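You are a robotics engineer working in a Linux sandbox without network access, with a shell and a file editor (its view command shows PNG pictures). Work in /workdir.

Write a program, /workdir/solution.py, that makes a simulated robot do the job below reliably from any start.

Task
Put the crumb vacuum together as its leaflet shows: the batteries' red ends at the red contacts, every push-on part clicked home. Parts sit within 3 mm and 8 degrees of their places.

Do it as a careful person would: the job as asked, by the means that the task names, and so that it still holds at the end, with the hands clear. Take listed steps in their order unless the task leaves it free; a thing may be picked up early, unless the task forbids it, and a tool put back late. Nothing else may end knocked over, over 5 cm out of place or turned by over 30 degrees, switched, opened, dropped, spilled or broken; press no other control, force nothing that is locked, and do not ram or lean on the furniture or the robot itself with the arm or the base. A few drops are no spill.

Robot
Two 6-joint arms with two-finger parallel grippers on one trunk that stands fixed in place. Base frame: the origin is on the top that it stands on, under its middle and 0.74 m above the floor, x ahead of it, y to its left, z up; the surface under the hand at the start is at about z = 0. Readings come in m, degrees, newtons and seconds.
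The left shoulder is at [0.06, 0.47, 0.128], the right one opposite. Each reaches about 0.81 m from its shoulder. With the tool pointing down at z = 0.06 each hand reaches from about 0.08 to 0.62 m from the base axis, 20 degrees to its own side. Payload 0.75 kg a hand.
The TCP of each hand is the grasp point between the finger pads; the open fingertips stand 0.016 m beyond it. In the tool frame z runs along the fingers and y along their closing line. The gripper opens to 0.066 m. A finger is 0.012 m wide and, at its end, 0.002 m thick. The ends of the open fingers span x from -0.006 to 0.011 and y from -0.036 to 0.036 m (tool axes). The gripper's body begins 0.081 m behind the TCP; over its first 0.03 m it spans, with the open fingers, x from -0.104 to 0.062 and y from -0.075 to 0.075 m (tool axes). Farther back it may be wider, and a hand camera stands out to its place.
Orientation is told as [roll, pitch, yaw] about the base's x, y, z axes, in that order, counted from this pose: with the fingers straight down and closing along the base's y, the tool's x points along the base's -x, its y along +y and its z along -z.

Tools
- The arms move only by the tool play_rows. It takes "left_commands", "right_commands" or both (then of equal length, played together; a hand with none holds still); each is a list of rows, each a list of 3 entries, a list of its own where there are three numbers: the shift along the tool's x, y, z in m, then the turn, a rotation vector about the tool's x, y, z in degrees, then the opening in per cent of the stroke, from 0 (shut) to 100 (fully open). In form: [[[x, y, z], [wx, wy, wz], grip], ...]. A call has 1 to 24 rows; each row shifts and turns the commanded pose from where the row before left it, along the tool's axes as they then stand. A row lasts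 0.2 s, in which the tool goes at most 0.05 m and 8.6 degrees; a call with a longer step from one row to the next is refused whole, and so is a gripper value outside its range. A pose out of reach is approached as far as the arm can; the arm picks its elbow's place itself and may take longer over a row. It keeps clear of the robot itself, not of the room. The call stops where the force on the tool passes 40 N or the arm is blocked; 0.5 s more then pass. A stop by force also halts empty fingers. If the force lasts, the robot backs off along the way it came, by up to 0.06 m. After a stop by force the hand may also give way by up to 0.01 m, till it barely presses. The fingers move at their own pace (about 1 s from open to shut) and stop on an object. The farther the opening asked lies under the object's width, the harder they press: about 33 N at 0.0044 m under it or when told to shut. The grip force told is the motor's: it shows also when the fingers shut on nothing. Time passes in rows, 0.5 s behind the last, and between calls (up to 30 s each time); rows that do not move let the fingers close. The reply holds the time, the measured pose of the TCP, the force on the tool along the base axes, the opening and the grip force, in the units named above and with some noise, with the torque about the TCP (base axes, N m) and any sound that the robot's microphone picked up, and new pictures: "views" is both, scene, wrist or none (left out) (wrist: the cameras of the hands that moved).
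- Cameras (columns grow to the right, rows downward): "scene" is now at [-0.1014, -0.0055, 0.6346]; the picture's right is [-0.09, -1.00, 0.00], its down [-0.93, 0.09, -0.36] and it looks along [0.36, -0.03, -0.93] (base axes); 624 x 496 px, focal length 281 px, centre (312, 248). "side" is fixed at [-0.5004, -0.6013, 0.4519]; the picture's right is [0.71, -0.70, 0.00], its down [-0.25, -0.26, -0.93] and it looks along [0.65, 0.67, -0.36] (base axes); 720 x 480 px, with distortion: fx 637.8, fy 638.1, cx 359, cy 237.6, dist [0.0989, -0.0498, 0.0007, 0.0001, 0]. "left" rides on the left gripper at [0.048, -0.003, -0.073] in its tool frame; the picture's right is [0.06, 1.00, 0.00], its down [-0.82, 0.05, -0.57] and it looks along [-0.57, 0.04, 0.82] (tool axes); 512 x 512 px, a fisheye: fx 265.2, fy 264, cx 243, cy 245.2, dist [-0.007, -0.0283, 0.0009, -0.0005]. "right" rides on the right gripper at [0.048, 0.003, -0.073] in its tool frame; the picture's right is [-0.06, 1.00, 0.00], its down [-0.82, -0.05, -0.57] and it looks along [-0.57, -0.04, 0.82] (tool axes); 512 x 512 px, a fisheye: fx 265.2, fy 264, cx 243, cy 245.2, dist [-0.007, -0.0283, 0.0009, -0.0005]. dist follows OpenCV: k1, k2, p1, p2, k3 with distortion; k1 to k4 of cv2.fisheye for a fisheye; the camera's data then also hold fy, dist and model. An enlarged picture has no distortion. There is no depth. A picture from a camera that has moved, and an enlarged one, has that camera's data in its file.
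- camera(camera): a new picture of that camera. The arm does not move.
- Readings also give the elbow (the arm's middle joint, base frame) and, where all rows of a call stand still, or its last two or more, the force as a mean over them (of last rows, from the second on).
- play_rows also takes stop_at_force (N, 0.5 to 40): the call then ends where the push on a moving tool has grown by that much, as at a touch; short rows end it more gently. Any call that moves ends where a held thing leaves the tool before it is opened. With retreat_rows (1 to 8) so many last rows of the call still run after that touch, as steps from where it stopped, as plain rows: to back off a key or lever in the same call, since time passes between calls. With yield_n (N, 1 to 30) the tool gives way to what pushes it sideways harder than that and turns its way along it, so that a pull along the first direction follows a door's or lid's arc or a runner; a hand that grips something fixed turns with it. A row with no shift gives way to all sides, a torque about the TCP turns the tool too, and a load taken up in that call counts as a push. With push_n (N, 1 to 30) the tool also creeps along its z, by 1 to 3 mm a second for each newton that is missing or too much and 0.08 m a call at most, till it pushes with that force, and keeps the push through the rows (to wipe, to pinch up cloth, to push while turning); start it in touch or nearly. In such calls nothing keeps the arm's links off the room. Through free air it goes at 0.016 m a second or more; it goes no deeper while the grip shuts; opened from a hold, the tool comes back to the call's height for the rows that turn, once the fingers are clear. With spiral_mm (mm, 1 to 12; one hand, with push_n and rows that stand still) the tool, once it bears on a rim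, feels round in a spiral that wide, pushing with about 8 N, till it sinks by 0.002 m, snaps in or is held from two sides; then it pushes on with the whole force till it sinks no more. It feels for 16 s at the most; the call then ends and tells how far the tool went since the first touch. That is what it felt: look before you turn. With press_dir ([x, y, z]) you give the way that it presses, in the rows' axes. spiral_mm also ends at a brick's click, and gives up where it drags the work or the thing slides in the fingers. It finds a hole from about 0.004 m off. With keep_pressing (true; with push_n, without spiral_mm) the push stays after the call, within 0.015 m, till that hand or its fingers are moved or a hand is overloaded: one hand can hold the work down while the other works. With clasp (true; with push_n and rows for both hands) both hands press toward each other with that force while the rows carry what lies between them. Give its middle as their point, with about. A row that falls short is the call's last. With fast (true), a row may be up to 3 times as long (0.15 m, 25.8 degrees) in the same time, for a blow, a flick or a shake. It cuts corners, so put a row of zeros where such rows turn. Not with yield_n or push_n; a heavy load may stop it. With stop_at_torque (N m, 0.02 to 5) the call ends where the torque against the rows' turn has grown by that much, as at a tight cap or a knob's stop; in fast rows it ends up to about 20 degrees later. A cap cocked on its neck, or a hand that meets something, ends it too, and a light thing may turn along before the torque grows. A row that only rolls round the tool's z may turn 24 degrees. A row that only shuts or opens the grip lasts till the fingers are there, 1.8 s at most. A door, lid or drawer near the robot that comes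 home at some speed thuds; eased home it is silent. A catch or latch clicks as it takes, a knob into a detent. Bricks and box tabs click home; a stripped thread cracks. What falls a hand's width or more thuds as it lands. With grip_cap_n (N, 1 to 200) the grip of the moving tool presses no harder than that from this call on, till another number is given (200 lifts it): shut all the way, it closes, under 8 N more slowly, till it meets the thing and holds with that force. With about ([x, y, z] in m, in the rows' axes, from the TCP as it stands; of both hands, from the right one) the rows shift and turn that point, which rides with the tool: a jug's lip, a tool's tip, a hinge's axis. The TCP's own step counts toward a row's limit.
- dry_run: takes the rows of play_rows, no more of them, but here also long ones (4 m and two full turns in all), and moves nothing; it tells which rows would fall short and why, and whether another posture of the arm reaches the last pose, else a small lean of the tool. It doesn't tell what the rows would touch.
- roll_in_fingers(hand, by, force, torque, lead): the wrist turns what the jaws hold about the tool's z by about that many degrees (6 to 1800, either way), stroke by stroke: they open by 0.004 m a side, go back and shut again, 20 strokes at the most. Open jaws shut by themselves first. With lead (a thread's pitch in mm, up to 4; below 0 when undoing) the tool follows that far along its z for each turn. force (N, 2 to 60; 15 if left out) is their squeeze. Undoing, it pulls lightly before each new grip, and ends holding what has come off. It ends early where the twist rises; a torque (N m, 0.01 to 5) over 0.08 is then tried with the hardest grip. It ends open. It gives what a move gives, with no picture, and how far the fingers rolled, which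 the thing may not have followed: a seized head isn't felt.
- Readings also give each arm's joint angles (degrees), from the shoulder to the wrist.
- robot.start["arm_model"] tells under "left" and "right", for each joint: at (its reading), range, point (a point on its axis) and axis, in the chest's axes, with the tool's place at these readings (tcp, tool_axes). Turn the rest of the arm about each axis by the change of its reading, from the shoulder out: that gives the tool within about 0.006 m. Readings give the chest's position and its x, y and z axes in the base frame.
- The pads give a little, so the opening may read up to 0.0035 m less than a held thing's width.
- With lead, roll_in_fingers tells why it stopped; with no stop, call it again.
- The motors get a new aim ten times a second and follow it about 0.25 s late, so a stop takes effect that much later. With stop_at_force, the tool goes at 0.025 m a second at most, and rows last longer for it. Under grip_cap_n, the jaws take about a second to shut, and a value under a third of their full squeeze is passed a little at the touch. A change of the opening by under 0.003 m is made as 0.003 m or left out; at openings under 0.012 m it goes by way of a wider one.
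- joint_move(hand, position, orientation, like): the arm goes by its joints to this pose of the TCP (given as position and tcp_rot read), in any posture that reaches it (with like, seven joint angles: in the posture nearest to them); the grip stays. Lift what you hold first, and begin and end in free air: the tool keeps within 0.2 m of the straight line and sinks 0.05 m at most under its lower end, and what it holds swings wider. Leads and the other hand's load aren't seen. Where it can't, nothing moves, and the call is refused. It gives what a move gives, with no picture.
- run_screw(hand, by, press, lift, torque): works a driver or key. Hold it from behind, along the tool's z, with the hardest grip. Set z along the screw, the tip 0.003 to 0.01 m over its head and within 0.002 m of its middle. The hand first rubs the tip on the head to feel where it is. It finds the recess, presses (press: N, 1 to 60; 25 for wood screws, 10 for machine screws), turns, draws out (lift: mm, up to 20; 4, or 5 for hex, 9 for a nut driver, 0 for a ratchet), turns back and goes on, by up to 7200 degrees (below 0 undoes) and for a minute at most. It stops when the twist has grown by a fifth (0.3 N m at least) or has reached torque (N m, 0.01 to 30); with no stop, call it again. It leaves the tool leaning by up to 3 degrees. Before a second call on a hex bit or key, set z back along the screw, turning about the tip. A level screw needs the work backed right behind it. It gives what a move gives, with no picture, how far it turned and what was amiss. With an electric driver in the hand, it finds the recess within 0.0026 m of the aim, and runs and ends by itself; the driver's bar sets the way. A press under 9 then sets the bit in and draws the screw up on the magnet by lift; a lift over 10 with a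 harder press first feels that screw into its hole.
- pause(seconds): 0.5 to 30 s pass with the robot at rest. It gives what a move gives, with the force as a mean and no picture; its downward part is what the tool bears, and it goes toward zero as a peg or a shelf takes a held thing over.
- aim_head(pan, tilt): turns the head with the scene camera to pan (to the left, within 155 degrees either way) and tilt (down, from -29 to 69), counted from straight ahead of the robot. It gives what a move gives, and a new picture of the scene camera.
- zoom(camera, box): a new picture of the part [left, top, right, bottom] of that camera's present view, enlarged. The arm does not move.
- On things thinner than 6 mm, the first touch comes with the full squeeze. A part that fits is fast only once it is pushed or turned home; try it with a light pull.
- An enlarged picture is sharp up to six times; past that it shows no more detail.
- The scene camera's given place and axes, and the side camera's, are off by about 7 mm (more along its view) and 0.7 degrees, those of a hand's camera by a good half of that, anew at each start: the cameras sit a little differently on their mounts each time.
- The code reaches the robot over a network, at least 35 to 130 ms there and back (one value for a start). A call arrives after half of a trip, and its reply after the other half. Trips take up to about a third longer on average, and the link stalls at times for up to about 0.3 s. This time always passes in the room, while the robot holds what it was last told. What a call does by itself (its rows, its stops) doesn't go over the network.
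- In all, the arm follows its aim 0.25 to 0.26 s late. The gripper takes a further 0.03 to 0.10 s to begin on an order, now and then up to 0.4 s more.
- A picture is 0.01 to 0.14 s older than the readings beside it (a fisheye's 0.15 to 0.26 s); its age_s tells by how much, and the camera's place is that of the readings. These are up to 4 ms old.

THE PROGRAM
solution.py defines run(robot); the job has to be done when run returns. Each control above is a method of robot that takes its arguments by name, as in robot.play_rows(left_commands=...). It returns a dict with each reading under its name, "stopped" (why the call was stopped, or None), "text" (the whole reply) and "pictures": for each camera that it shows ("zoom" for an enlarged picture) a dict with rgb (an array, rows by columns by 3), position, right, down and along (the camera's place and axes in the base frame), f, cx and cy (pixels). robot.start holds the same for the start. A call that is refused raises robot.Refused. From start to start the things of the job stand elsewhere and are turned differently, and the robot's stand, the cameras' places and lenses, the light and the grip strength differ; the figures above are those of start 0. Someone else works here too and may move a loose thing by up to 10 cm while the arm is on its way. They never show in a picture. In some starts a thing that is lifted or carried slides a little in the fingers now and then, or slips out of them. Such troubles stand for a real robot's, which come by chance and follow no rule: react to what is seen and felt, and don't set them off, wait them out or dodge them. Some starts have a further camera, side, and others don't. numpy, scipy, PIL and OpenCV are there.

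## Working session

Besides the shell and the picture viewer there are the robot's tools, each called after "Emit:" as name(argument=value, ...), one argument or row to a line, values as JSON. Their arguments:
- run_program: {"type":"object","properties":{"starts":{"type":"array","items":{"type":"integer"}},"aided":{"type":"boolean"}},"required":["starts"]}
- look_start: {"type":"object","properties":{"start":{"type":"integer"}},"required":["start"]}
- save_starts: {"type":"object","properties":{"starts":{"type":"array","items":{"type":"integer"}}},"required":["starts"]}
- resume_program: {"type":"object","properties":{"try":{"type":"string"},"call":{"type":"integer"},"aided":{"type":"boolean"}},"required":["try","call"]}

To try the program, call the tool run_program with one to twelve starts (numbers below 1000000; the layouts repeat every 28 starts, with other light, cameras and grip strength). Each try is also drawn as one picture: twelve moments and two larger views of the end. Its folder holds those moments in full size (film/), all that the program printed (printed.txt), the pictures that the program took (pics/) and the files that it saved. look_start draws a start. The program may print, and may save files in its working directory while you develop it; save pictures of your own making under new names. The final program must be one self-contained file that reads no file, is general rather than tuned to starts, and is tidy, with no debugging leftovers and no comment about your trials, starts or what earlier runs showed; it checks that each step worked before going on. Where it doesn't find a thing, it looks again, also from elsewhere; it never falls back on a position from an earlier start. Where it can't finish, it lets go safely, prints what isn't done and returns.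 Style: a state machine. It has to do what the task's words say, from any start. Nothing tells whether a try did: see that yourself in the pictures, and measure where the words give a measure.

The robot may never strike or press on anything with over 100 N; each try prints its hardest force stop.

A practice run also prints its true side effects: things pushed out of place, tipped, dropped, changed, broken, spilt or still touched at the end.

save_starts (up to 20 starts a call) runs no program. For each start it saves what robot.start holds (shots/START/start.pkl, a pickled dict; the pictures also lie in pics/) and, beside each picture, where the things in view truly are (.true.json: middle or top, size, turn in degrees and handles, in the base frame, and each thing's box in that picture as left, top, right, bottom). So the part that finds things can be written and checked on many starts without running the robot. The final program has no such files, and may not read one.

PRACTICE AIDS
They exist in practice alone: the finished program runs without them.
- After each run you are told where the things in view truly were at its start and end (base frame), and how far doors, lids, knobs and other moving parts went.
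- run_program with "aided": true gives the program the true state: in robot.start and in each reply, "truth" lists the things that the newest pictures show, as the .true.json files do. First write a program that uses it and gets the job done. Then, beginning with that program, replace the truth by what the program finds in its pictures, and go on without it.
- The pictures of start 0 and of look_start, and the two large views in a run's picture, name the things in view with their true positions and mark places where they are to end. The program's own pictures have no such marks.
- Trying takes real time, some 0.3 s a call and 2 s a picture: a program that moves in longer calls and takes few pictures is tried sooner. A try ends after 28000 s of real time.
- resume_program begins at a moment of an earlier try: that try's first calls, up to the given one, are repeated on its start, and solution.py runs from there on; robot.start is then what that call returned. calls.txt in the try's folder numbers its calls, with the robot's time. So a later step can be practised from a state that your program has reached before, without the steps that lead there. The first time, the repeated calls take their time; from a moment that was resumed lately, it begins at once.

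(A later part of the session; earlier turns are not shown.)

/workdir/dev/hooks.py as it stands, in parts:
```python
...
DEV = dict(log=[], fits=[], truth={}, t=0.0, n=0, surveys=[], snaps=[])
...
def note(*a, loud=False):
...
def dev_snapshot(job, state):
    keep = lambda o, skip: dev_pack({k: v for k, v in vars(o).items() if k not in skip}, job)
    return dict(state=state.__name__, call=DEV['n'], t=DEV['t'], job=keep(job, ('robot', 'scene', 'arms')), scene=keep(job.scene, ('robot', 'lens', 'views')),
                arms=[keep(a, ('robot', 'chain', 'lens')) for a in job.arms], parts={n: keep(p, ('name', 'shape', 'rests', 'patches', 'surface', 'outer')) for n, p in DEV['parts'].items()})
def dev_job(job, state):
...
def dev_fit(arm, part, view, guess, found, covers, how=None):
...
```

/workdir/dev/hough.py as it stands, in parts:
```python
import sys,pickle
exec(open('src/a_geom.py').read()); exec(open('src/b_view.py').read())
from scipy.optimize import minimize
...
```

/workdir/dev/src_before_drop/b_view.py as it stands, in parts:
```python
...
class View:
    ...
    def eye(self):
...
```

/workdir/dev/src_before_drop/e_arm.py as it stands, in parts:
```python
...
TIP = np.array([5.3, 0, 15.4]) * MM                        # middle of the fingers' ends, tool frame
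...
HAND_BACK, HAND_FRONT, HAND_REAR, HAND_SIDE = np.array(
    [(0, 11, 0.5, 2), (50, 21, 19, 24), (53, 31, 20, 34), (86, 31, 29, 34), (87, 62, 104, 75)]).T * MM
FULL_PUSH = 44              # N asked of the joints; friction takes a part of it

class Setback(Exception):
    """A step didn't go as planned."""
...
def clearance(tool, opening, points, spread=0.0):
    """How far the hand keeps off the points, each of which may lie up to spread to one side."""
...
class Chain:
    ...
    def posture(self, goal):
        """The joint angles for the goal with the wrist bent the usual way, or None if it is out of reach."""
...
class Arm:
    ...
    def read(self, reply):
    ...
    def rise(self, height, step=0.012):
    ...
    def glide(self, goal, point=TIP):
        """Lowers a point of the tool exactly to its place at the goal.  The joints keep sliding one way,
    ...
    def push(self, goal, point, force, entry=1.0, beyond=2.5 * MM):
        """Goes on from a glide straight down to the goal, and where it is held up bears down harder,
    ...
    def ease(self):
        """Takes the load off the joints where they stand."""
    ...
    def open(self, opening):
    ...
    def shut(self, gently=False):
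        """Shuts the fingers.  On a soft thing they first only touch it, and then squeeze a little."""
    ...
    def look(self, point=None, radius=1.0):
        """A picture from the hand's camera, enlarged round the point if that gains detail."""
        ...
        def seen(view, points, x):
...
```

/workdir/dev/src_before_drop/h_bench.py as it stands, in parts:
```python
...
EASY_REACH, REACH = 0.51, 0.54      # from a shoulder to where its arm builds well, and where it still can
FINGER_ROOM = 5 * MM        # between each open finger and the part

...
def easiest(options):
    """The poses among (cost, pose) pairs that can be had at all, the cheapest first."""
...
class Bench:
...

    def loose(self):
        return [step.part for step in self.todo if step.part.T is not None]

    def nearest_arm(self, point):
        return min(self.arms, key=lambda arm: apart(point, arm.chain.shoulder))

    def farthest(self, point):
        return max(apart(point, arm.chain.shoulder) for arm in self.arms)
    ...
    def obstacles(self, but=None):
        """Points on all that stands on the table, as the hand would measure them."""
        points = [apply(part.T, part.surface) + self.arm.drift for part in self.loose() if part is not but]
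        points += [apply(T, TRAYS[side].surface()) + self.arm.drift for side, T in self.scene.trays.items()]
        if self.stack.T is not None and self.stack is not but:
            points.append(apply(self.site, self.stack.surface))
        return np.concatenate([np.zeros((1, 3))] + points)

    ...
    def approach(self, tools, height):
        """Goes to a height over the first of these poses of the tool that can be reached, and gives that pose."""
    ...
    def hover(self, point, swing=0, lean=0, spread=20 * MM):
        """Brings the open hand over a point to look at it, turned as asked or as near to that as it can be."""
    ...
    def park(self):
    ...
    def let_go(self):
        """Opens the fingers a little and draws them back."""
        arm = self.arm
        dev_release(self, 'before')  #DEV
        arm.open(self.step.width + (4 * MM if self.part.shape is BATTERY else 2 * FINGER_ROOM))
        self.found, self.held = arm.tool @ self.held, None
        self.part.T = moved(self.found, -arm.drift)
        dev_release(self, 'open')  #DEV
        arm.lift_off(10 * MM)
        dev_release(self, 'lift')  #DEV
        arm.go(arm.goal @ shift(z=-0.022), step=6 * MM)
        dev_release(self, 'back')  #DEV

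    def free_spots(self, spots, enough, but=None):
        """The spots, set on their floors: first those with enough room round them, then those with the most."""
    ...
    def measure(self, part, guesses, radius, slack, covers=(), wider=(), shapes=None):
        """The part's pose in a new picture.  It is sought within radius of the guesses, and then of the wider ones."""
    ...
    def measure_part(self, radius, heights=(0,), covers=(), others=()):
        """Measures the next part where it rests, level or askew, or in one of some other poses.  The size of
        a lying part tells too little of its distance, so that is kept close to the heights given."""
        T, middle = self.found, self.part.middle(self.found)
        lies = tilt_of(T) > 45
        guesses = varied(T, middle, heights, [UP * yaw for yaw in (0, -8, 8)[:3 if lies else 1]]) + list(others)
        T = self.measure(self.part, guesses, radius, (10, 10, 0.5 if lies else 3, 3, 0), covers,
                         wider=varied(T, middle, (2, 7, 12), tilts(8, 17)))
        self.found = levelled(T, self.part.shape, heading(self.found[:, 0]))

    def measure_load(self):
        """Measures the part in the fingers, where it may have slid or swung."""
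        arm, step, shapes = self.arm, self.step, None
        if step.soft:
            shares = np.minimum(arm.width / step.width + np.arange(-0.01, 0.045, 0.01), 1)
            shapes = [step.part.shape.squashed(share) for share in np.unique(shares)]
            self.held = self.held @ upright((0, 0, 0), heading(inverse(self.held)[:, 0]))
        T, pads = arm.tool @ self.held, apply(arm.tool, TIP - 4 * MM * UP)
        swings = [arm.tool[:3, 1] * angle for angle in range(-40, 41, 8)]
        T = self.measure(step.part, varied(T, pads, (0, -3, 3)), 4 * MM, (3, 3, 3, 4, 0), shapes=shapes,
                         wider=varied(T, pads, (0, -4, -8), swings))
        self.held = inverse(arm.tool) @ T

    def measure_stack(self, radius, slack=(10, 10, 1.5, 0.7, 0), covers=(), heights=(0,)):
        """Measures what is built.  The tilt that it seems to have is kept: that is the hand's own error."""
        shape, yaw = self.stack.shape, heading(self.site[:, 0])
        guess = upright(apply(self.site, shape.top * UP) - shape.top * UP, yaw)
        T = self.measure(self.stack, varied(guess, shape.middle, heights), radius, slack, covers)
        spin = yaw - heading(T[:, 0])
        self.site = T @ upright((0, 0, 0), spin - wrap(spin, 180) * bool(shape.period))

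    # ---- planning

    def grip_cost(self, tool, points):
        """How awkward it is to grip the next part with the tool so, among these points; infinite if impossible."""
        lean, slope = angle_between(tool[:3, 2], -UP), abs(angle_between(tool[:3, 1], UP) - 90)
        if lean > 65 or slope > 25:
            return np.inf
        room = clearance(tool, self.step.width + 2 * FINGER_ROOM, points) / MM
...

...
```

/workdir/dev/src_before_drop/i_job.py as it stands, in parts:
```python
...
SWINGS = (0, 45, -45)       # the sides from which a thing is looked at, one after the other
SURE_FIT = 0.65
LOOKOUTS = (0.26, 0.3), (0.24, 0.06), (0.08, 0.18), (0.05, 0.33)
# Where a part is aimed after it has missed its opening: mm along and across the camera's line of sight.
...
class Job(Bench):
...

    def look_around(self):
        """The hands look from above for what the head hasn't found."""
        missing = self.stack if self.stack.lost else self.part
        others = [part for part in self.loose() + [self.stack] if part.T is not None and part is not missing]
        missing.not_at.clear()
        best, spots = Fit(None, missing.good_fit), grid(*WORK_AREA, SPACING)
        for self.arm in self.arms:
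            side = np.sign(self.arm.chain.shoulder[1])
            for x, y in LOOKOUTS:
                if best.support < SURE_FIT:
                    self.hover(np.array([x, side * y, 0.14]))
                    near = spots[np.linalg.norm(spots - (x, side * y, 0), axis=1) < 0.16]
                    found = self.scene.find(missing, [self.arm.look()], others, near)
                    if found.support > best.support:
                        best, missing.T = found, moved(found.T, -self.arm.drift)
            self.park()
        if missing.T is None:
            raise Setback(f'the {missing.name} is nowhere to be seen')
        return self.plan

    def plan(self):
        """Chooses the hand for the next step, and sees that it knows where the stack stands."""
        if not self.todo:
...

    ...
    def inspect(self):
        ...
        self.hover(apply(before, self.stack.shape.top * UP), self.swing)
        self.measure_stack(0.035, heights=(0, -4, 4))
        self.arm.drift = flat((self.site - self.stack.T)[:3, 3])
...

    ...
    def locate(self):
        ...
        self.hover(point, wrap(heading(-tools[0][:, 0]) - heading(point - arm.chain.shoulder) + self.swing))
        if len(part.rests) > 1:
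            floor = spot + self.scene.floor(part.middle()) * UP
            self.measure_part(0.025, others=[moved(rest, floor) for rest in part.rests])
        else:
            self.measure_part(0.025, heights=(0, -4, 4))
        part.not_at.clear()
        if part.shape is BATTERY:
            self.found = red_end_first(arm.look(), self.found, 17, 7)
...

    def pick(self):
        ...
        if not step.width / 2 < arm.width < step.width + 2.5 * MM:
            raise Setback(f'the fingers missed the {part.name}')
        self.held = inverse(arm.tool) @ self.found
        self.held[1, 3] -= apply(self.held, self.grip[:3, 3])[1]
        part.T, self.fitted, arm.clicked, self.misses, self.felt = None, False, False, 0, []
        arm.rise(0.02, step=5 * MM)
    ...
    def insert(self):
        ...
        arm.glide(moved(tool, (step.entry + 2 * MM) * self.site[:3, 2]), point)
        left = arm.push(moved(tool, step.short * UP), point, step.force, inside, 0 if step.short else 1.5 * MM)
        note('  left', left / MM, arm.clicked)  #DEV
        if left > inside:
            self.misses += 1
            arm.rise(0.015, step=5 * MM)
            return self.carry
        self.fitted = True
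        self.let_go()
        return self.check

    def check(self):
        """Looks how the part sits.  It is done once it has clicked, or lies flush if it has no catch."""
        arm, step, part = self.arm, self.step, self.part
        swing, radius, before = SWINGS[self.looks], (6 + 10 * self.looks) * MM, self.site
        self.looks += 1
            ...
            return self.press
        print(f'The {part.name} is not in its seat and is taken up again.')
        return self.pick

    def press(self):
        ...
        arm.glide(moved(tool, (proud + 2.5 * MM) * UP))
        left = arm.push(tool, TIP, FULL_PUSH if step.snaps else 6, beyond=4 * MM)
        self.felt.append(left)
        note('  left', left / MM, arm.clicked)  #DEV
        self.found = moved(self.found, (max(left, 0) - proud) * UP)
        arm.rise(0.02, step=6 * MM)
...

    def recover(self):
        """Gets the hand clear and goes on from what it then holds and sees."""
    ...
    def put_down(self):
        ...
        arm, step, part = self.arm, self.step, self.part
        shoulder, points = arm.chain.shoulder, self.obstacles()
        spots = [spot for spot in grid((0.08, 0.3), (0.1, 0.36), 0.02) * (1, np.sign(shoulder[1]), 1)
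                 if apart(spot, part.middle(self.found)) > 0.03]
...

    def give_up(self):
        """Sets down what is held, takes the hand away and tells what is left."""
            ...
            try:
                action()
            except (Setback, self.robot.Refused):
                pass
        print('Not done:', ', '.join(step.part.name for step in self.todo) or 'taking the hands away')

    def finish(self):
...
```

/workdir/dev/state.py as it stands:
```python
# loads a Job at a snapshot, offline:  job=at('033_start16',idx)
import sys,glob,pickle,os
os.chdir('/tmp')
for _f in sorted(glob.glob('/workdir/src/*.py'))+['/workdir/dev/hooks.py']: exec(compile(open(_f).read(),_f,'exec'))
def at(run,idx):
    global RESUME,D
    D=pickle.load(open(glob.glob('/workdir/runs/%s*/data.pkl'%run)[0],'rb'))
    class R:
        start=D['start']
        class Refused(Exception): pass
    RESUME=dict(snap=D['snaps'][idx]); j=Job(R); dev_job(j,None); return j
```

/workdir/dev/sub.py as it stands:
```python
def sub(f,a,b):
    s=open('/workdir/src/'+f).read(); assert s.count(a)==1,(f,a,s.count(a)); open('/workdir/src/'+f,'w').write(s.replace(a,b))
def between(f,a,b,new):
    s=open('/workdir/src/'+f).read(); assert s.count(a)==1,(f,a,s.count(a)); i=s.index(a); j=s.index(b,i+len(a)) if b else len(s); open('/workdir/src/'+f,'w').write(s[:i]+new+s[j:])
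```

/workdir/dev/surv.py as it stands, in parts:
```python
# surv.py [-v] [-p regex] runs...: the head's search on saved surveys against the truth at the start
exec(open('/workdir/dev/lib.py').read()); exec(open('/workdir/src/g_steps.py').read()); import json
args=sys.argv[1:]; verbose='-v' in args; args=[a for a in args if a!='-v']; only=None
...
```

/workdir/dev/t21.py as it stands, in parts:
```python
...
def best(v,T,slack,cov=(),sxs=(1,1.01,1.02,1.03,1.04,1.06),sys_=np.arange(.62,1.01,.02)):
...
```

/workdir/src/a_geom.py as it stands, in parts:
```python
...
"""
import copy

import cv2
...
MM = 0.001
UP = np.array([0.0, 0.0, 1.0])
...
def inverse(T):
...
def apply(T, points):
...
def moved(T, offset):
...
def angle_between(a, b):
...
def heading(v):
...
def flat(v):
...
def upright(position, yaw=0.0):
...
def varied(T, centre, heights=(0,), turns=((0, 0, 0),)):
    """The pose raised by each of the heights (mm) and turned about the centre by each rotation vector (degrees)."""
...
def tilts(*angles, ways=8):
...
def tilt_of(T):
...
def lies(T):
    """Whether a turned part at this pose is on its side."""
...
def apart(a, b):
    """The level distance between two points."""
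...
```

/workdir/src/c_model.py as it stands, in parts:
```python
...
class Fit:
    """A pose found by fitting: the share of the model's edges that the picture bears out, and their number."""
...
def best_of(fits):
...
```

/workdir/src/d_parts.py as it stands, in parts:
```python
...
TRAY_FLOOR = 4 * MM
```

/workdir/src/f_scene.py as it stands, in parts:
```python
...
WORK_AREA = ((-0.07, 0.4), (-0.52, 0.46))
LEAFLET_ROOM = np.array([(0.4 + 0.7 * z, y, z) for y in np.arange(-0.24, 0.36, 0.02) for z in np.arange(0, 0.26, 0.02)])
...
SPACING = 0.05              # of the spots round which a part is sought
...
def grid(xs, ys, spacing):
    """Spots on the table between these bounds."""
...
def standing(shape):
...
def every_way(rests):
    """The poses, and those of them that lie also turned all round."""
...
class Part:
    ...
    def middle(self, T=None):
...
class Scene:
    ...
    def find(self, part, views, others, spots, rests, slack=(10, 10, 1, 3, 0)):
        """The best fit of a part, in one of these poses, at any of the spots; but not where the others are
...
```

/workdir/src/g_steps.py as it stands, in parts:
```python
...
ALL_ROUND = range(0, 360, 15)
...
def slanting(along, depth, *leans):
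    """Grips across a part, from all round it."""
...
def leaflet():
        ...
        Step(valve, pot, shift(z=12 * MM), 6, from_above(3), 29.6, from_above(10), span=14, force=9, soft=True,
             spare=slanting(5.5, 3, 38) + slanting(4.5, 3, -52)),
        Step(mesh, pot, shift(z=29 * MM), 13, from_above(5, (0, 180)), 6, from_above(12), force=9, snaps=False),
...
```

```bash
cd /workdir && python3 - <<'EOF'
exec(open('/workdir/dev/sub.py').read())
sub('g_steps.py', "slanting(5.5, 3, 38)", "slanting(6.5, 3, 38)")
sub('e_arm.py', "FULL_PUSH = 44 ", """BODY = np.array([(x, y, TIP[2] - HAND_BACK[-1]) for x in (HAND_FRONT[-1], -HAND_REAR[-1])
                 for y in (HAND_SIDE[-1], -HAND_SIDE[-1])])
FULL_PUSH = 44 """)
sub('h_bench.py', "if lean > 65 or slope > 25:", "if lean > 65 or slope > 25 or apply(tool, BODY)[:, 2].min() < TRAY_FLOOR + 3 * MM:")
sub('h_bench.py', "return np.concatenate([np.zeros((1, 3))] + points)", "return np.concatenate([LEAFLET_ROOM] + points)")
sub('h_bench.py', """        lies = tilt_of(T) > 45
        guesses = varied(T, middle, heights, [UP * yaw for yaw in (0, -8, 8)[:3 if lies else 1]]) + list(others)
        T = self.measure(self.part, guesses, radius, (10, 10, 0.5 if lies else 3, 3, 0), covers,""",
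"""        guesses = varied(T, middle, heights, [UP * yaw for yaw in (0, -8, 8)[:3 if lies(T) else 1]]) + list(others)
        T = self.measure(self.part, guesses, radius, (10, 10, 0.5 if lies(T) else 3, 3, 0), covers,""")
sub('h_bench.py', "self.held = self.held @ upright((0, 0, 0), heading(inverse(self.held)[:, 0]))", "self.held = self.held @ upright((0, 0, 0), heading(inverse(self.held)[:, 1]) - 90)")
sub('h_bench.py', """    def loose(self):
        return [step.part for step in self.todo if step.part.T is not None]
""", """    def loose(self):
        return [step.part for step in self.todo if step.part.T is not None]

    def fallen(self):
        \"\"\"The next part as (shape, pose) in a list, if it has been dropped and so may hide the stack.\"\"\"
        return [(part.shape, moved(part.T, self.arm.drift)) for part in self.loose() if part.dropped_at is not None]
""")
sub('h_bench.py', """    # ---- planning
""", '''    def seek(self, part, point, others):
        """Looks down on a point for a part.  One that has been dropped may lie on other things, and askew."""
        self.hover(point, self.swing)
        view, points = self.arm.look(flat(point), 0.13), self.obstacles(part)
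        spots = grid(*WORK_AREA, SPACING)
        spots = spots[np.linalg.norm(spots - flat(point), axis=1) < 0.14]
        found = self.scene.find(part, [view], others, spots, every_way(part.rests))
        if part.dropped_at is not None:
            near = KDTree(points[:, :2]).query_ball_point(spots[:, :2], part.shape.radius + SPACING / 2)
            spots = np.array([spot + z * UP for spot, under in zip(spots, near)
                              for z in np.arange(0, points[under, 2].max(initial=0) + 5 * MM, 8 * MM)])
            askew = varied(standing(part.shape), part.middle(standing(part.shape)), turns=tilts(15, 30, 45, 60, ways=12))
            for rests in (every_way(part.rests), askew):
                if found.support < SURE_FIT:
                    found = best_of([found, self.scene.find(part, [view], [], spots, rests, (10, 10, 5, 8, 0))])
        dev_fit(self.arm, part, view, np.eye(4), found, ()) if found.T is not None else None  #DEV
        return found

    # ---- planning
''')
sub('h_bench.py', "FINGER_ROOM = 5 * MM ", "SURE_FIT = 0.65\nFINGER_ROOM = 5 * MM ")
sub('i_job.py', "SURE_FIT = 0.65\n", "")
between('i_job.py', "    def look_around(self):", "    def plan(self):", '''    def look_around(self):
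        """The hands look from above for what the head hasn't found: first where it was dropped, if it was."""
        missing = self.part if self.part.lost and not (self.stack.lost and self.part.dropped_at is None) else self.stack
        others = [part for part in self.loose() + [self.stack] if part.T is not None and part is not missing]
        lookouts = [(self.arm, missing.dropped_at)] * (missing.dropped_at is not None)
        lookouts += [(arm, (x, y * np.sign(arm.chain.shoulder[1]))) for arm in self.arms for x, y in LOOKOUTS]
        best, missing.T = Fit(None, missing.good_fit), None
        for arm, (x, y, *_) in lookouts:
            if best.support < SURE_FIT:
                if arm is not self.arm:
                    self.park()
                self.arm = arm
                found = self.seek(missing, np.array([x, y, 0.12]), others)
                if found.support > best.support:
                    best, missing.T = found, moved(found.T, -arm.drift)
        self.park()
        missing.not_at, self.sighted = [], False
        if missing.T is None:
            raise Setback(f'the {missing.name} is nowhere to be seen')
        return self.plan

''')
sub('i_job.py', "self.measure_stack(0.035, heights=(0, -4, 4))", "self.measure_stack(0.035, covers=self.fallen(), heights=(0, -4, 4))")
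sub('i_job.py', """        if len(part.rests) > 1:
            floor = spot + self.scene.floor(part.middle()) * UP
            self.measure_part(0.025, others=[moved(rest, floor) for rest in part.rests])
        else:
            self.measure_part(0.025, heights=(0, -4, 4))
        part.not_at.clear()
""", """        rests = every_way(part.rests)
        floor = spot + apply(before, part.surface)[:, 2].min() * UP
        self.measure_part(0.025, (0,) if lies(before) else (0, -4, 4),
                          others=[moved(rest, floor) for rest in rests if len(rests) > 1])
""")
sub('i_job.py', """        part.T = moved(self.found, -arm.drift)
        return self.locate if angle_between(self.found[:3, 2], before[:3, 2]) > 30 else self.pick
""", """        part.T = moved(self.found, -arm.drift)
        if angle_between(self.found[:3, 2], before[:3, 2]) < 30:
            return self.pick
        part.not_at.pop()
        return self.locate
""")
sub('i_job.py', "part.T, self.fitted, arm.clicked, self.misses, self.felt = None, False, False, 0, []", "part.T, part.not_at, self.fitted, arm.clicked, self.misses, self.felt = None, [], False, False, 0, []")
sub('i_job.py', """        left = arm.push(moved(tool, step.short * UP), point, step.force, inside, 0 if step.short else 1.5 * MM)
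        note('  left', left / MM, arm.clicked)  #DEV
        if left > inside:
            self.misses += 1
            arm.rise(0.015, step=5 * MM)
            return self.carry
        self.fitted = True
""", """        self.fitted = True
        left = arm.push(moved(tool, step.short * UP), point, step.force, inside, 0 if step.short else 1.5 * MM)
        note('  left', left / MM, arm.clicked)  #DEV
        if left > inside:
            self.fitted, self.misses = False, self.misses + 1
            arm.rise(0.015, step=5 * MM)
            return self.carry
""")
sub('i_job.py', """        self.felt.append(left)
        note('  left', left / MM, arm.clicked)  #DEV
""", """        note('  left', left / MM, arm.clicked)  #DEV
        if left <= -5 * MM and not arm.clicked:
            self.lose()
            raise Setback(f'the fingers do not feel the {self.part.name}')
        self.felt.append(left)
""")
sub('i_job.py', "beyond=4 * MM)", "beyond=5 * MM)")
between('i_job.py', "    def recover(self):", "    def give_up(self):", '''    def lose(self):
        """Takes the part to have fallen from where it was last seen."""
        self.part.dropped_at, self.part.T, self.fitted = self.part.middle(self.found), None, False

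    def recover(self):
        """Gets the hand clear and goes on from what it then holds and sees."""
        arm, dropped = self.arm, False
        arm.ease()
        if self.held is not None:
            arm.shut(self.step.soft)
            if arm.width < self.step.width / 2:
                self.found, self.held, dropped = arm.tool @ self.held, None, not self.fitted
            elif self.fitted:
                self.let_go()
        if self.held is None and not arm.opening:
            arm.open(arm.width + 6 * MM)
        arm.rise(0.025)
        if self.fitted and self.looks < len(SWINGS):
            return self.check
        if self.fitted and arm.clicked:
            return self.accept
        self.sighted, self.looks = False, 0
        if dropped or self.fitted:
            self.lose()
            return self.look_around
        if self.held is not None:
            return self.put_down
        return self.survey if all(arm.mount is not None for arm in self.arms) else self.prepare

    def put_down(self):
        """Lays the part on a new, free spot, in the best way that its grip allows and turned so that it can be
        gripped well."""
        arm, step, part = self.arm, self.step, self.part
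        shoulder, points, grip = arm.chain.shoulder, self.obstacles(), inverse(self.held)
        spots = [spot for spot in grid((0.08, 0.3), (0.1, 0.36), 0.02) * (1, np.sign(shoulder[1]), 1)
                 if apart(spot, part.middle(self.found)) > 0.03]
        spots.sort(key=lambda spot: abs(apart(spot, shoulder) - 0.3))
        spots, tools = self.free_spots(spots, part.shape.size + 0.025)[:12:3], []
        for rest in part.rests:
            rest = rest @ upright((0, 0, 0), -heading(grip[:, 2]))
            places = [upright(spot, yaw) @ rest for spot in spots for yaw in ALL_ROUND]
            tools += easiest((self.grip_cost(T @ grip, points) + 2 * min(self.grip_cost(T @ step.grips[0], points), 50),
                              T @ grip) for T in places)
        tool = self.approach(tools, 0.02)
        arm.glide(moved(tool, 2.5 * MM * UP))
        arm.push(tool, TIP, 3)
        self.let_go()
        return self.plan if self.sighted else self.survey

''')
EOF
sed -i "s/('name', 'shape', 'rests', 'patches', 'surface', 'outer')/('name', 'shape', 'usual', 'fallen', 'patches', 'surface', 'outer')/" dev/hooks.py; ./build.sh; grep -n "self.grip" src/*.py
```

```text
1948 solution.py
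src/g_steps.py:42:        self.grips, self.spare, self.presses = grips, spare, presses
src/h_bench.py:40:        self.grip = self.held = None            # the tool's planned pose on the part; the part's on the tool
src/h_bench.py:222:        return easiest((self.grip_cost(T @ grip, points), T @ grip) for grip in grips)
src/i_job.py:181:        self.grip = inverse(self.found) @ tool
src/i_job.py:186:        arm.glide(self.found @ self.grip)
src/i_job.py:187:        note('  at grip', (arm.tool - self.found @ self.grip)[:3, 3] / MM, arm.force)  #DEV
src/i_job.py:193:        self.held[1, 3] -= apply(self.held, self.grip[:3, 3])[1]
src/i_job.py:219:        if not tools or self.misses == len(AIMS) or angle_between(self.held[2, :3], self.grip[:3, 2]) > 25:
src/i_job.py:347:            tools += easiest((self.grip_cost(T @ grip, points) + 2 * min(self.grip_cost(T @ step.grips[0], points), 50),
```

```bash
cd /workdir && python3 - <<'EOF'
exec(open('/workdir/dev/sub.py').read())
sub('i_job.py', "missing = self.part if self.part.lost and not (self.stack.lost and self.part.dropped_at is None) else self.stack", "missing = self.part if self.part.lost else self.stack")
sub('i_job.py', """        floor = spot + apply(before, part.surface)[:, 2].min() * UP
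        self.measure_part(0.025, (0,) if lies(before) else (0, -4, 4),
                          others=[moved(rest, floor) for rest in rests if len(rests) > 1])
""", """        floor = self.scene.floor(part.middle()) if part.dropped_at is None else apply(before, part.surface)[:, 2].min()
        self.measure_part(0.025, (0,) if lies(before) else (0, -4, 4),
                          others=[moved(rest, spot + floor * UP) for rest in rests if len(rests) > 1])
        part.not_at.clear()
""")
sub('i_job.py', """        if angle_between(self.found[:3, 2], before[:3, 2]) < 30:
            return self.pick
        part.not_at.pop()
        return self.locate
""", """        return self.locate if angle_between(self.found[:3, 2], before[:3, 2]) > 30 else self.pick
""")
sub('i_job.py', "part.T, part.not_at, self.fitted, arm.clicked, self.misses, self.felt = None, [], False, False, 0, []", "part.T, arm.clicked, self.misses, self.felt = None, False, 0, []")
sub('i_job.py', """            raise Setback(f'the fingers missed the {part.name}')""", """            part.not_at += [part.middle(self.found) - arm.drift] * (arm.width < step.width)
            raise Setback(f'the fingers missed the {part.name}')""")
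sub('i_job.py', """is taken up again.')
""", """is taken up again.')
        self.lose()
""")
sub('i_job.py', """        shoulder, points, grip = arm.chain.shoulder, self.obstacles(), inverse(self.held)
""", """        shoulder, points = arm.chain.shoulder, self.obstacles()
""")
sub('i_job.py', """        for rest in part.rests:
            rest = rest @""", """        for rest, grip in itertools.product(part.rests, (inverse(self.held), self.grip)):
            rest = rest @""")
sub('i_job.py', """        arm.glide(moved(tool, 2.5 * MM * UP))
        arm.push(tool, TIP, 3)
""", """        with contextlib.suppress(Setback):      # held up early, it rests on something all the same
            arm.glide(moved(tool, 2.5 * MM * UP))
            arm.push(tool, TIP, 3)
""")
sub('i_job.py', """            try:
                action()
            except (Setback, self.robot.Refused):
                pass
""", """            with contextlib.suppress(Setback, self.robot.Refused):
                action()
""")
sub('a_geom.py', "import copy\n", "import contextlib\nimport copy\nimport itertools\n")
EOF
for r in 038_start28 038_start38 039_start33 039_start35 039_start38 039_start40 039_start42; do echo $r $(grep -A2 "DROP" runs/$r/log.txt | grep "^==" | awk '{print $2,$4,$5}'); done; python3 resume.py 038_start28 9 "STOP=1" "MOST_STATES=60"
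```

```text
038_start28 [9] inlet valve
038_start38 [9] inlet valve
039_start33 [57] motor t=599
039_start35 [59] motor t=592
039_start38 [24] mesh filter [40] fan housing [56] fan wheel [76] battery deck
039_start40 [26] mesh filter
039_start42 [44] battery deck [59] motor t=631
1950 solution.py
try 038_start28 call 68 recover t 109.4
```

Emit:
resume_program(
  try="038_start28",
  call=68,
  aided=true,
)

```text
start 28: the program ran to its end; ended at 508 s after 180 calls; force stops 0; side effects: none; picture: runs/040_start28/film.png
truly, at the start (base frame, m): dust pot middle [0.231, 0.002, 0.021], turned 79.0 degrees; mesh filter middle [0.197, 0.175, 0.01], turned 61.0 degrees; fan wheel middle [0.082, 0.256, 0.013], turned 76.0 degrees; small motor middle [0.016, -0.262, 0.012], turned 48.0 degrees; red-tipped battery middle [0.102, -0.158, 0.011], turned -87.0 degrees; red-tipped battery middle [0.105, -0.208, 0.011], turned -87.0 degrees; inlet valve middle [0.045, 0.151, 0.009], turned 132.0 degrees; fan housing middle [0.215, 0.32, 0.02], turned -87.0 degrees; battery deck middle [0.237, -0.179, 0.019], turned -87.0 degrees; top shell middle [0.243, -0.303, 0.029], turned -87.0 degrees; push button middle [0.075, -0.334, 0.014], turned -117.0 degrees; crumb vacuum leaflet middle [0.464, 0.071, 0.133], turned -95.0 degrees; green parts tray middle [0.18, -0.244, 0.011], turned -87.0 degrees; green parts tray middle [0.158, 0.255, 0.007], turned -87.0 degrees; yellow cloth middle [0.318, -0.552, 0.019], its own corners [[0.415, -0.626, 0.001], [0.371, -0.531, 0.001], [0.205, -0.461, 0.001], [0.344, -0.548, 0.047]], 27% lying open; white parts tray middle [0.338, 0.12, -0.221], turned -90.0 degrees
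truly, at the end (base frame, m): dust pot middle [0.231, 0.002, 0.021], turned 79.0 degrees; mesh filter middle [0.197, 0.175, 0.01], turned 61.0 degrees; fan wheel middle [0.082, 0.256, 0.013], turned 76.0 degrees; small motor middle [0.016, -0.262, 0.012], turned 48.0 degrees; red-tipped battery middle [0.102, -0.158, 0.011], turned -87.0 degrees; red-tipped battery middle [0.105, -0.208, 0.011], turned -87.0 degrees; inlet valve middle [0.098, 0.077, 0.005], turned -159.0 degrees; fan housing middle [0.215, 0.32, 0.02], turned -87.0 degrees; battery deck middle [0.237, -0.179, 0.019], turned -87.0 degrees; top shell middle [0.243, -0.303, 0.029], turned -87.0 degrees; push button middle [0.075, -0.334, 0.014], turned -117.0 degrees; yellow cloth middle [0.318, -0.552, 0.019], its own corners [[0.415, -0.626, 0.001], [0.371, -0.531, 0.001], [0.205, -0.461, 0.001], [0.344, -0.548, 0.047]], 27% lying open; green duster middle [0.298, 0.554, 0.013], its own corners [[0.252, 0.494, 0.006], [0.265, 0.502, 0.013], [0.239, 0.519, 0.007], [0.295, 0.487, 0.013]], 29% lying open; green parts tray middle [0.158, 0.255, 0.007], turned -87.0 degrees; green parts tray middle [0.18, -0.244, 0.011], turned -87.0 degrees; crumb vacuum leaflet middle [0.464, 0.071, 0.133], turned -95.0 degrees
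Setback in "pick": the fingers cannot get at the inlet valve
Setback in "pick": the fingers cannot get at the inlet valve
Setback in "pick": the fingers cannot get at the inlet valve
Setback in "pick": the fingers cannot get at the inlet valve
Setback in "pick": the fingers cannot get at the inlet valve
Setback in "pick": the fingers cannot get at the inlet valve
Not done: inlet valve, mesh filter, fan housing, fan wheel, battery deck, motor, first battery, second battery, top shell, push button
```

```bash
cd /workdir && cat > dev/lg.sh <<'EOF'
#!/bin/bash
# lg.sh run [from] [lines] [cols]
f=$(ls -d /workdir/runs/$1* | tail -1)/log.txt
grep -v -E "  (find|head|placed|red|at grip)|^tray|glide|push F|^== .*plan" $f | sed -E 's/ t=[0-9]+ call=[0-9]+//; s/ +/ /g; s/ @ .*//' | tail -n +${2:-1} | head -${3:-60} | cut -c1-${4:-140}
EOF
chmod +x dev/lg.sh; dev/lg.sh 040
```

```text
== [0] recover inlet valve cpu=1
== [1] look_around inlet valve cpu=1
 fit#0 inlet valve sup 0.64 n 58 at [99.2 80.5 3.2] d [99.2 80.5 -1.8] tilt 2.2 true [98. 77. 5.] 180
 fit#1 inlet valve sup 0.66 n 54 at [99.4 82.3 5. ] d [99.4 82.3 -0. ] tilt 0.1 true [98. 77. 5.] 180
== [3] inspect inlet valve cpu=9
 fit#2 dust pot sup 0.57 n 828 at [231.9 6.5 20.6] d [ 6.2 1. -0. ] tilt 0.4 true [231. 2. 21.] 0
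== [5] locate inlet valve cpu=13
 fit#3 inlet valve sup 0.80 n 331 at [98.9 80.6 6.3] d [-6.5 -2.6 1.3] tilt 178.9 true [98. 77. 5.] 180
== [6] locate inlet valve cpu=15
 fit#4 inlet valve sup 0.82 n 316 at [98.5 80.3 6.4] d [-0.5 -0.3 0.1] tilt 178.9 true [98. 77. 5.] 180
== [7] pick inlet valve cpu=16
!! SETBACK pick the fingers cannot get at the inlet valve
== [8] recover inlet valve cpu=16
== [9] survey inlet valve cpu=16
== [11] inspect inlet valve cpu=59
 fit#5 dust pot sup 0.61 n 852 at [233.8 6.5 20.6] d [ 8.8 3.8 -0.3] tilt 0.2 true [231. 2. 21.] 0
== [12] inspect inlet valve cpu=62
 fit#6 dust pot sup 0.61 n 851 at [233.9 6.3 20.6] d [ 0.1 -0.2 0.1] tilt 0.2 true [231. 2. 21.] 0
== [14] locate inlet valve cpu=65
 fit#7 inlet valve sup 0.80 n 319 at [100.3 79.7 6.6] d [-5.5 -0.8 1.7] tilt 178.6 true [98. 77. 5.] 180
== [15] pick inlet valve cpu=66
!! SETBACK pick the fingers cannot get at the inlet valve
== [16] recover inlet valve cpu=67
== [17] survey inlet valve cpu=67
== [19] inspect inlet valve cpu=98
 fit#8 dust pot sup 0.60 n 846 at [233.1 6.6 20.6] d [ 4.8 1.6 -0.1] tilt 0.1 true [231. 2. 21.] 0
== [21] locate inlet valve cpu=100
 fit#9 inlet valve sup 0.83 n 323 at [100.9 79.7 6.2] d [-4.1 -1.6 1.2] tilt 178.5 true [98. 77. 5.] 180
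== [22] pick inlet valve cpu=102
!! SETBACK pick the fingers cannot get at the inlet valve
== [23] recover inlet valve cpu=102
== [24] survey inlet valve cpu=102
== [26] inspect inlet valve cpu=138
 fit#10 dust pot sup 0.58 n 844 at [232.1 6.8 20.7] d [ 3.1 1.3 -0.2] tilt 0.3 true [231. 2. 21.] 0
== [28] locate inlet valve cpu=140
 fit#11 inlet valve sup 0.79 n 332 at [99. 81. 6.5] d [-4.9 -0.1 1.6] tilt 178.7 true [98. 77. 5.] 180
== [29] pick inlet valve cpu=141
!! SETBACK pick the fingers cannot get at the inlet valve
== [30] recover inlet valve cpu=142
== [31] survey inlet valve cpu=142
== [33] inspect inlet valve cpu=176
 fit#12 dust pot sup 0.61 n 855 at [233.7 6.3 20.7] d [ 6.7 -0.1 0.1] tilt 0.2 true [231. 2. 21.] 0
== [35] locate inlet valve cpu=178
 fit#13 inlet valve sup 0.81 n 318 at [100.3 79.5 6.5] d [-5.4 -1.2 1.5] tilt 178.7 true [98. 77. 5.] 180
== [36] pick inlet valve cpu=180
!! SETBACK pick the fingers cannot get at the inlet valve
== [37] recover inlet valve cpu=180
== [38] survey inlet valve cpu=180
== [40] inspect inlet valve cpu=213
 fit#14 dust pot sup 0.59 n 848 at [232.7 7.4 20.7] d [ 4.4 2. -0.2] tilt 0.2 true [231. 2. 21.] 0
== [42] locate inlet valve cpu=215
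 fit#15 inlet valve sup 0.81 n 328 at [99.7 80.6 6.4] d [-4.8 -1.1 1.4] tilt 178.7 true [98. 77. 5.] 180
== [43] pick inlet valve cpu=217
!! SETBACK pick the fingers cannot get at the inlet valve
== [44] recover inlet valve cpu=217
== [45] survey inlet valve cpu=217
== [47] inspect inlet valve cpu=254
 fit#16 dust pot sup 0.57 n 838 at [232.1 6.8 20.5] d [ 4.3 0.8 -0.1] tilt 0.4 true [231. 2. 21.] 0
== [49] locate inlet valve cpu=256
 fit#17 inlet valve sup 0.80 n 324 at [98.9 80.1 6.4] d [-4.9 -1.2 1.4] tilt 178.6 true [98. 77. 5.] 180
```

```bash
cd /workdir && cat > dev/why.py <<'EOF'
exec(open('/workdir/dev/state.py').read())
j=at(sys.argv[1],int(sys.argv[2])); arm=j.arm; pts=j.obstacles(j.part)
print(j.part.name,j.part.middle(j.found)/MM,tilt_of(j.found),arm.side)
for name,grips in (('grips',j.step.grips),('spare',j.step.spare)):
  for g in grips:
    t=j.found@g; lean=angle_between(t[:3,2],-UP); slope=abs(angle_between(t[:3,1],UP)-90)
    if lean<66 and slope<26:
        q=arm.chain.posture(t)
        print(name,'lean %.0f slope %.0f toward %.0f body %.0f room %.0f'%(lean,slope,heading(t[:3,2]),apply(t,BODY)[:,2].min()/MM,clearance(t,j.step.width+2*FINGER_ROOM,pts)/MM),None if q is None else q.round(0),'cost %.1f'%j.grip_cost(t,pts))
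EOF
python3 dev/why.py 040_start28 7
```

```text
inlet valve [98.47 80.34  6.37] 178.88040258692737 left
spare lean 38 slope 1 toward -1 body 6 room 4 [104.  24. 108. -42.  64. -51.] cost inf
spare lean 39 slope 1 toward -16 body 5 room 1 [105.  20. 117. -50.  55. -56.] cost inf
spare lean 39 slope 1 toward -31 body 5 room -10 [104.  15. 125. -59.  44. -60.] cost inf
spare lean 39 slope 1 toward -46 body 5 room -13 [101.  11. 132. -71.  33. -63.] cost inf
spare lean 39 slope 0 toward -60 body 5 room -13 [ 96.   8. 137. -86.  22. -64.] cost inf
spare lean 39 slope 0 toward -75 body 5 room -13 None cost inf
spare lean 39 slope 0 toward -90 body 5 room -2 None cost inf
spare lean 39 slope 1 toward -104 body 5 room -9 [ 74.   7. 138.  92.  18.  63.] cost inf
spare lean 39 slope 1 toward -119 body 5 room -14 [ 69.  10. 133.  74.  30.  64.] cost inf
spare lean 39 slope 1 toward -134 body 6 room -13 [ 66.  14. 127.  62.  41.  61.] cost inf
spare lean 38 slope 1 toward -149 body 6 room -13 [ 64.  19. 119.  52.  52.  57.] cost inf
spare lean 38 slope 1 toward -164 body 7 room -21 [ 65.  23. 111.  44.  62.  52.] cost inf
spare lean 38 slope 1 toward -179 body 8 room -42 [ 66.  28. 102.  37.  71.  47.] cost inf
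spare lean 37 slope 1 toward 166 body 8 room -48 [68. 32. 94. 30. 80. 41.] cost inf
spare lean 37 slope 1 toward 151 body 9 room -46 [71. 36. 86. 24. 87. 33.] cost inf
spare lean 37 slope 1 toward 136 body 10 room -48 [75. 40. 80. 18. 94. 25.] cost inf
spare lean 37 slope 0 toward 120 body 10 room -40 [78. 42. 75. 11. 99. 16.] cost inf
spare lean 37 slope 0 toward 105 body 11 room -17 [ 82.  44.  72.   4. 101.   6.] cost inf
spare lean 37 slope 0 toward 90 body 10 room 15 [ 86.  44.  72.  -3. 102.  -4.] cost -14.3
spare lean 37 slope 1 toward 74 body 10 room 18 [ 90.  43.  74. -10.  99. -14.] cost -13.9
spare lean 37 slope 1 toward 59 body 9 room 14 [ 93.  40.  78. -16.  95. -23.] cost -13.5
spare lean 37 slope 1 toward 44 body 8 room 12 [ 97.  37.  84. -23.  89. -31.] cost -13.1
spare lean 38 slope 1 toward 29 body 7 room 11 [100.  33.  92. -29.  82. -39.] cost -12.8
spare lean 38 slope 1 toward 14 body 7 room 10 [102.  29. 100. -35.  73. -45.] cost inf
```

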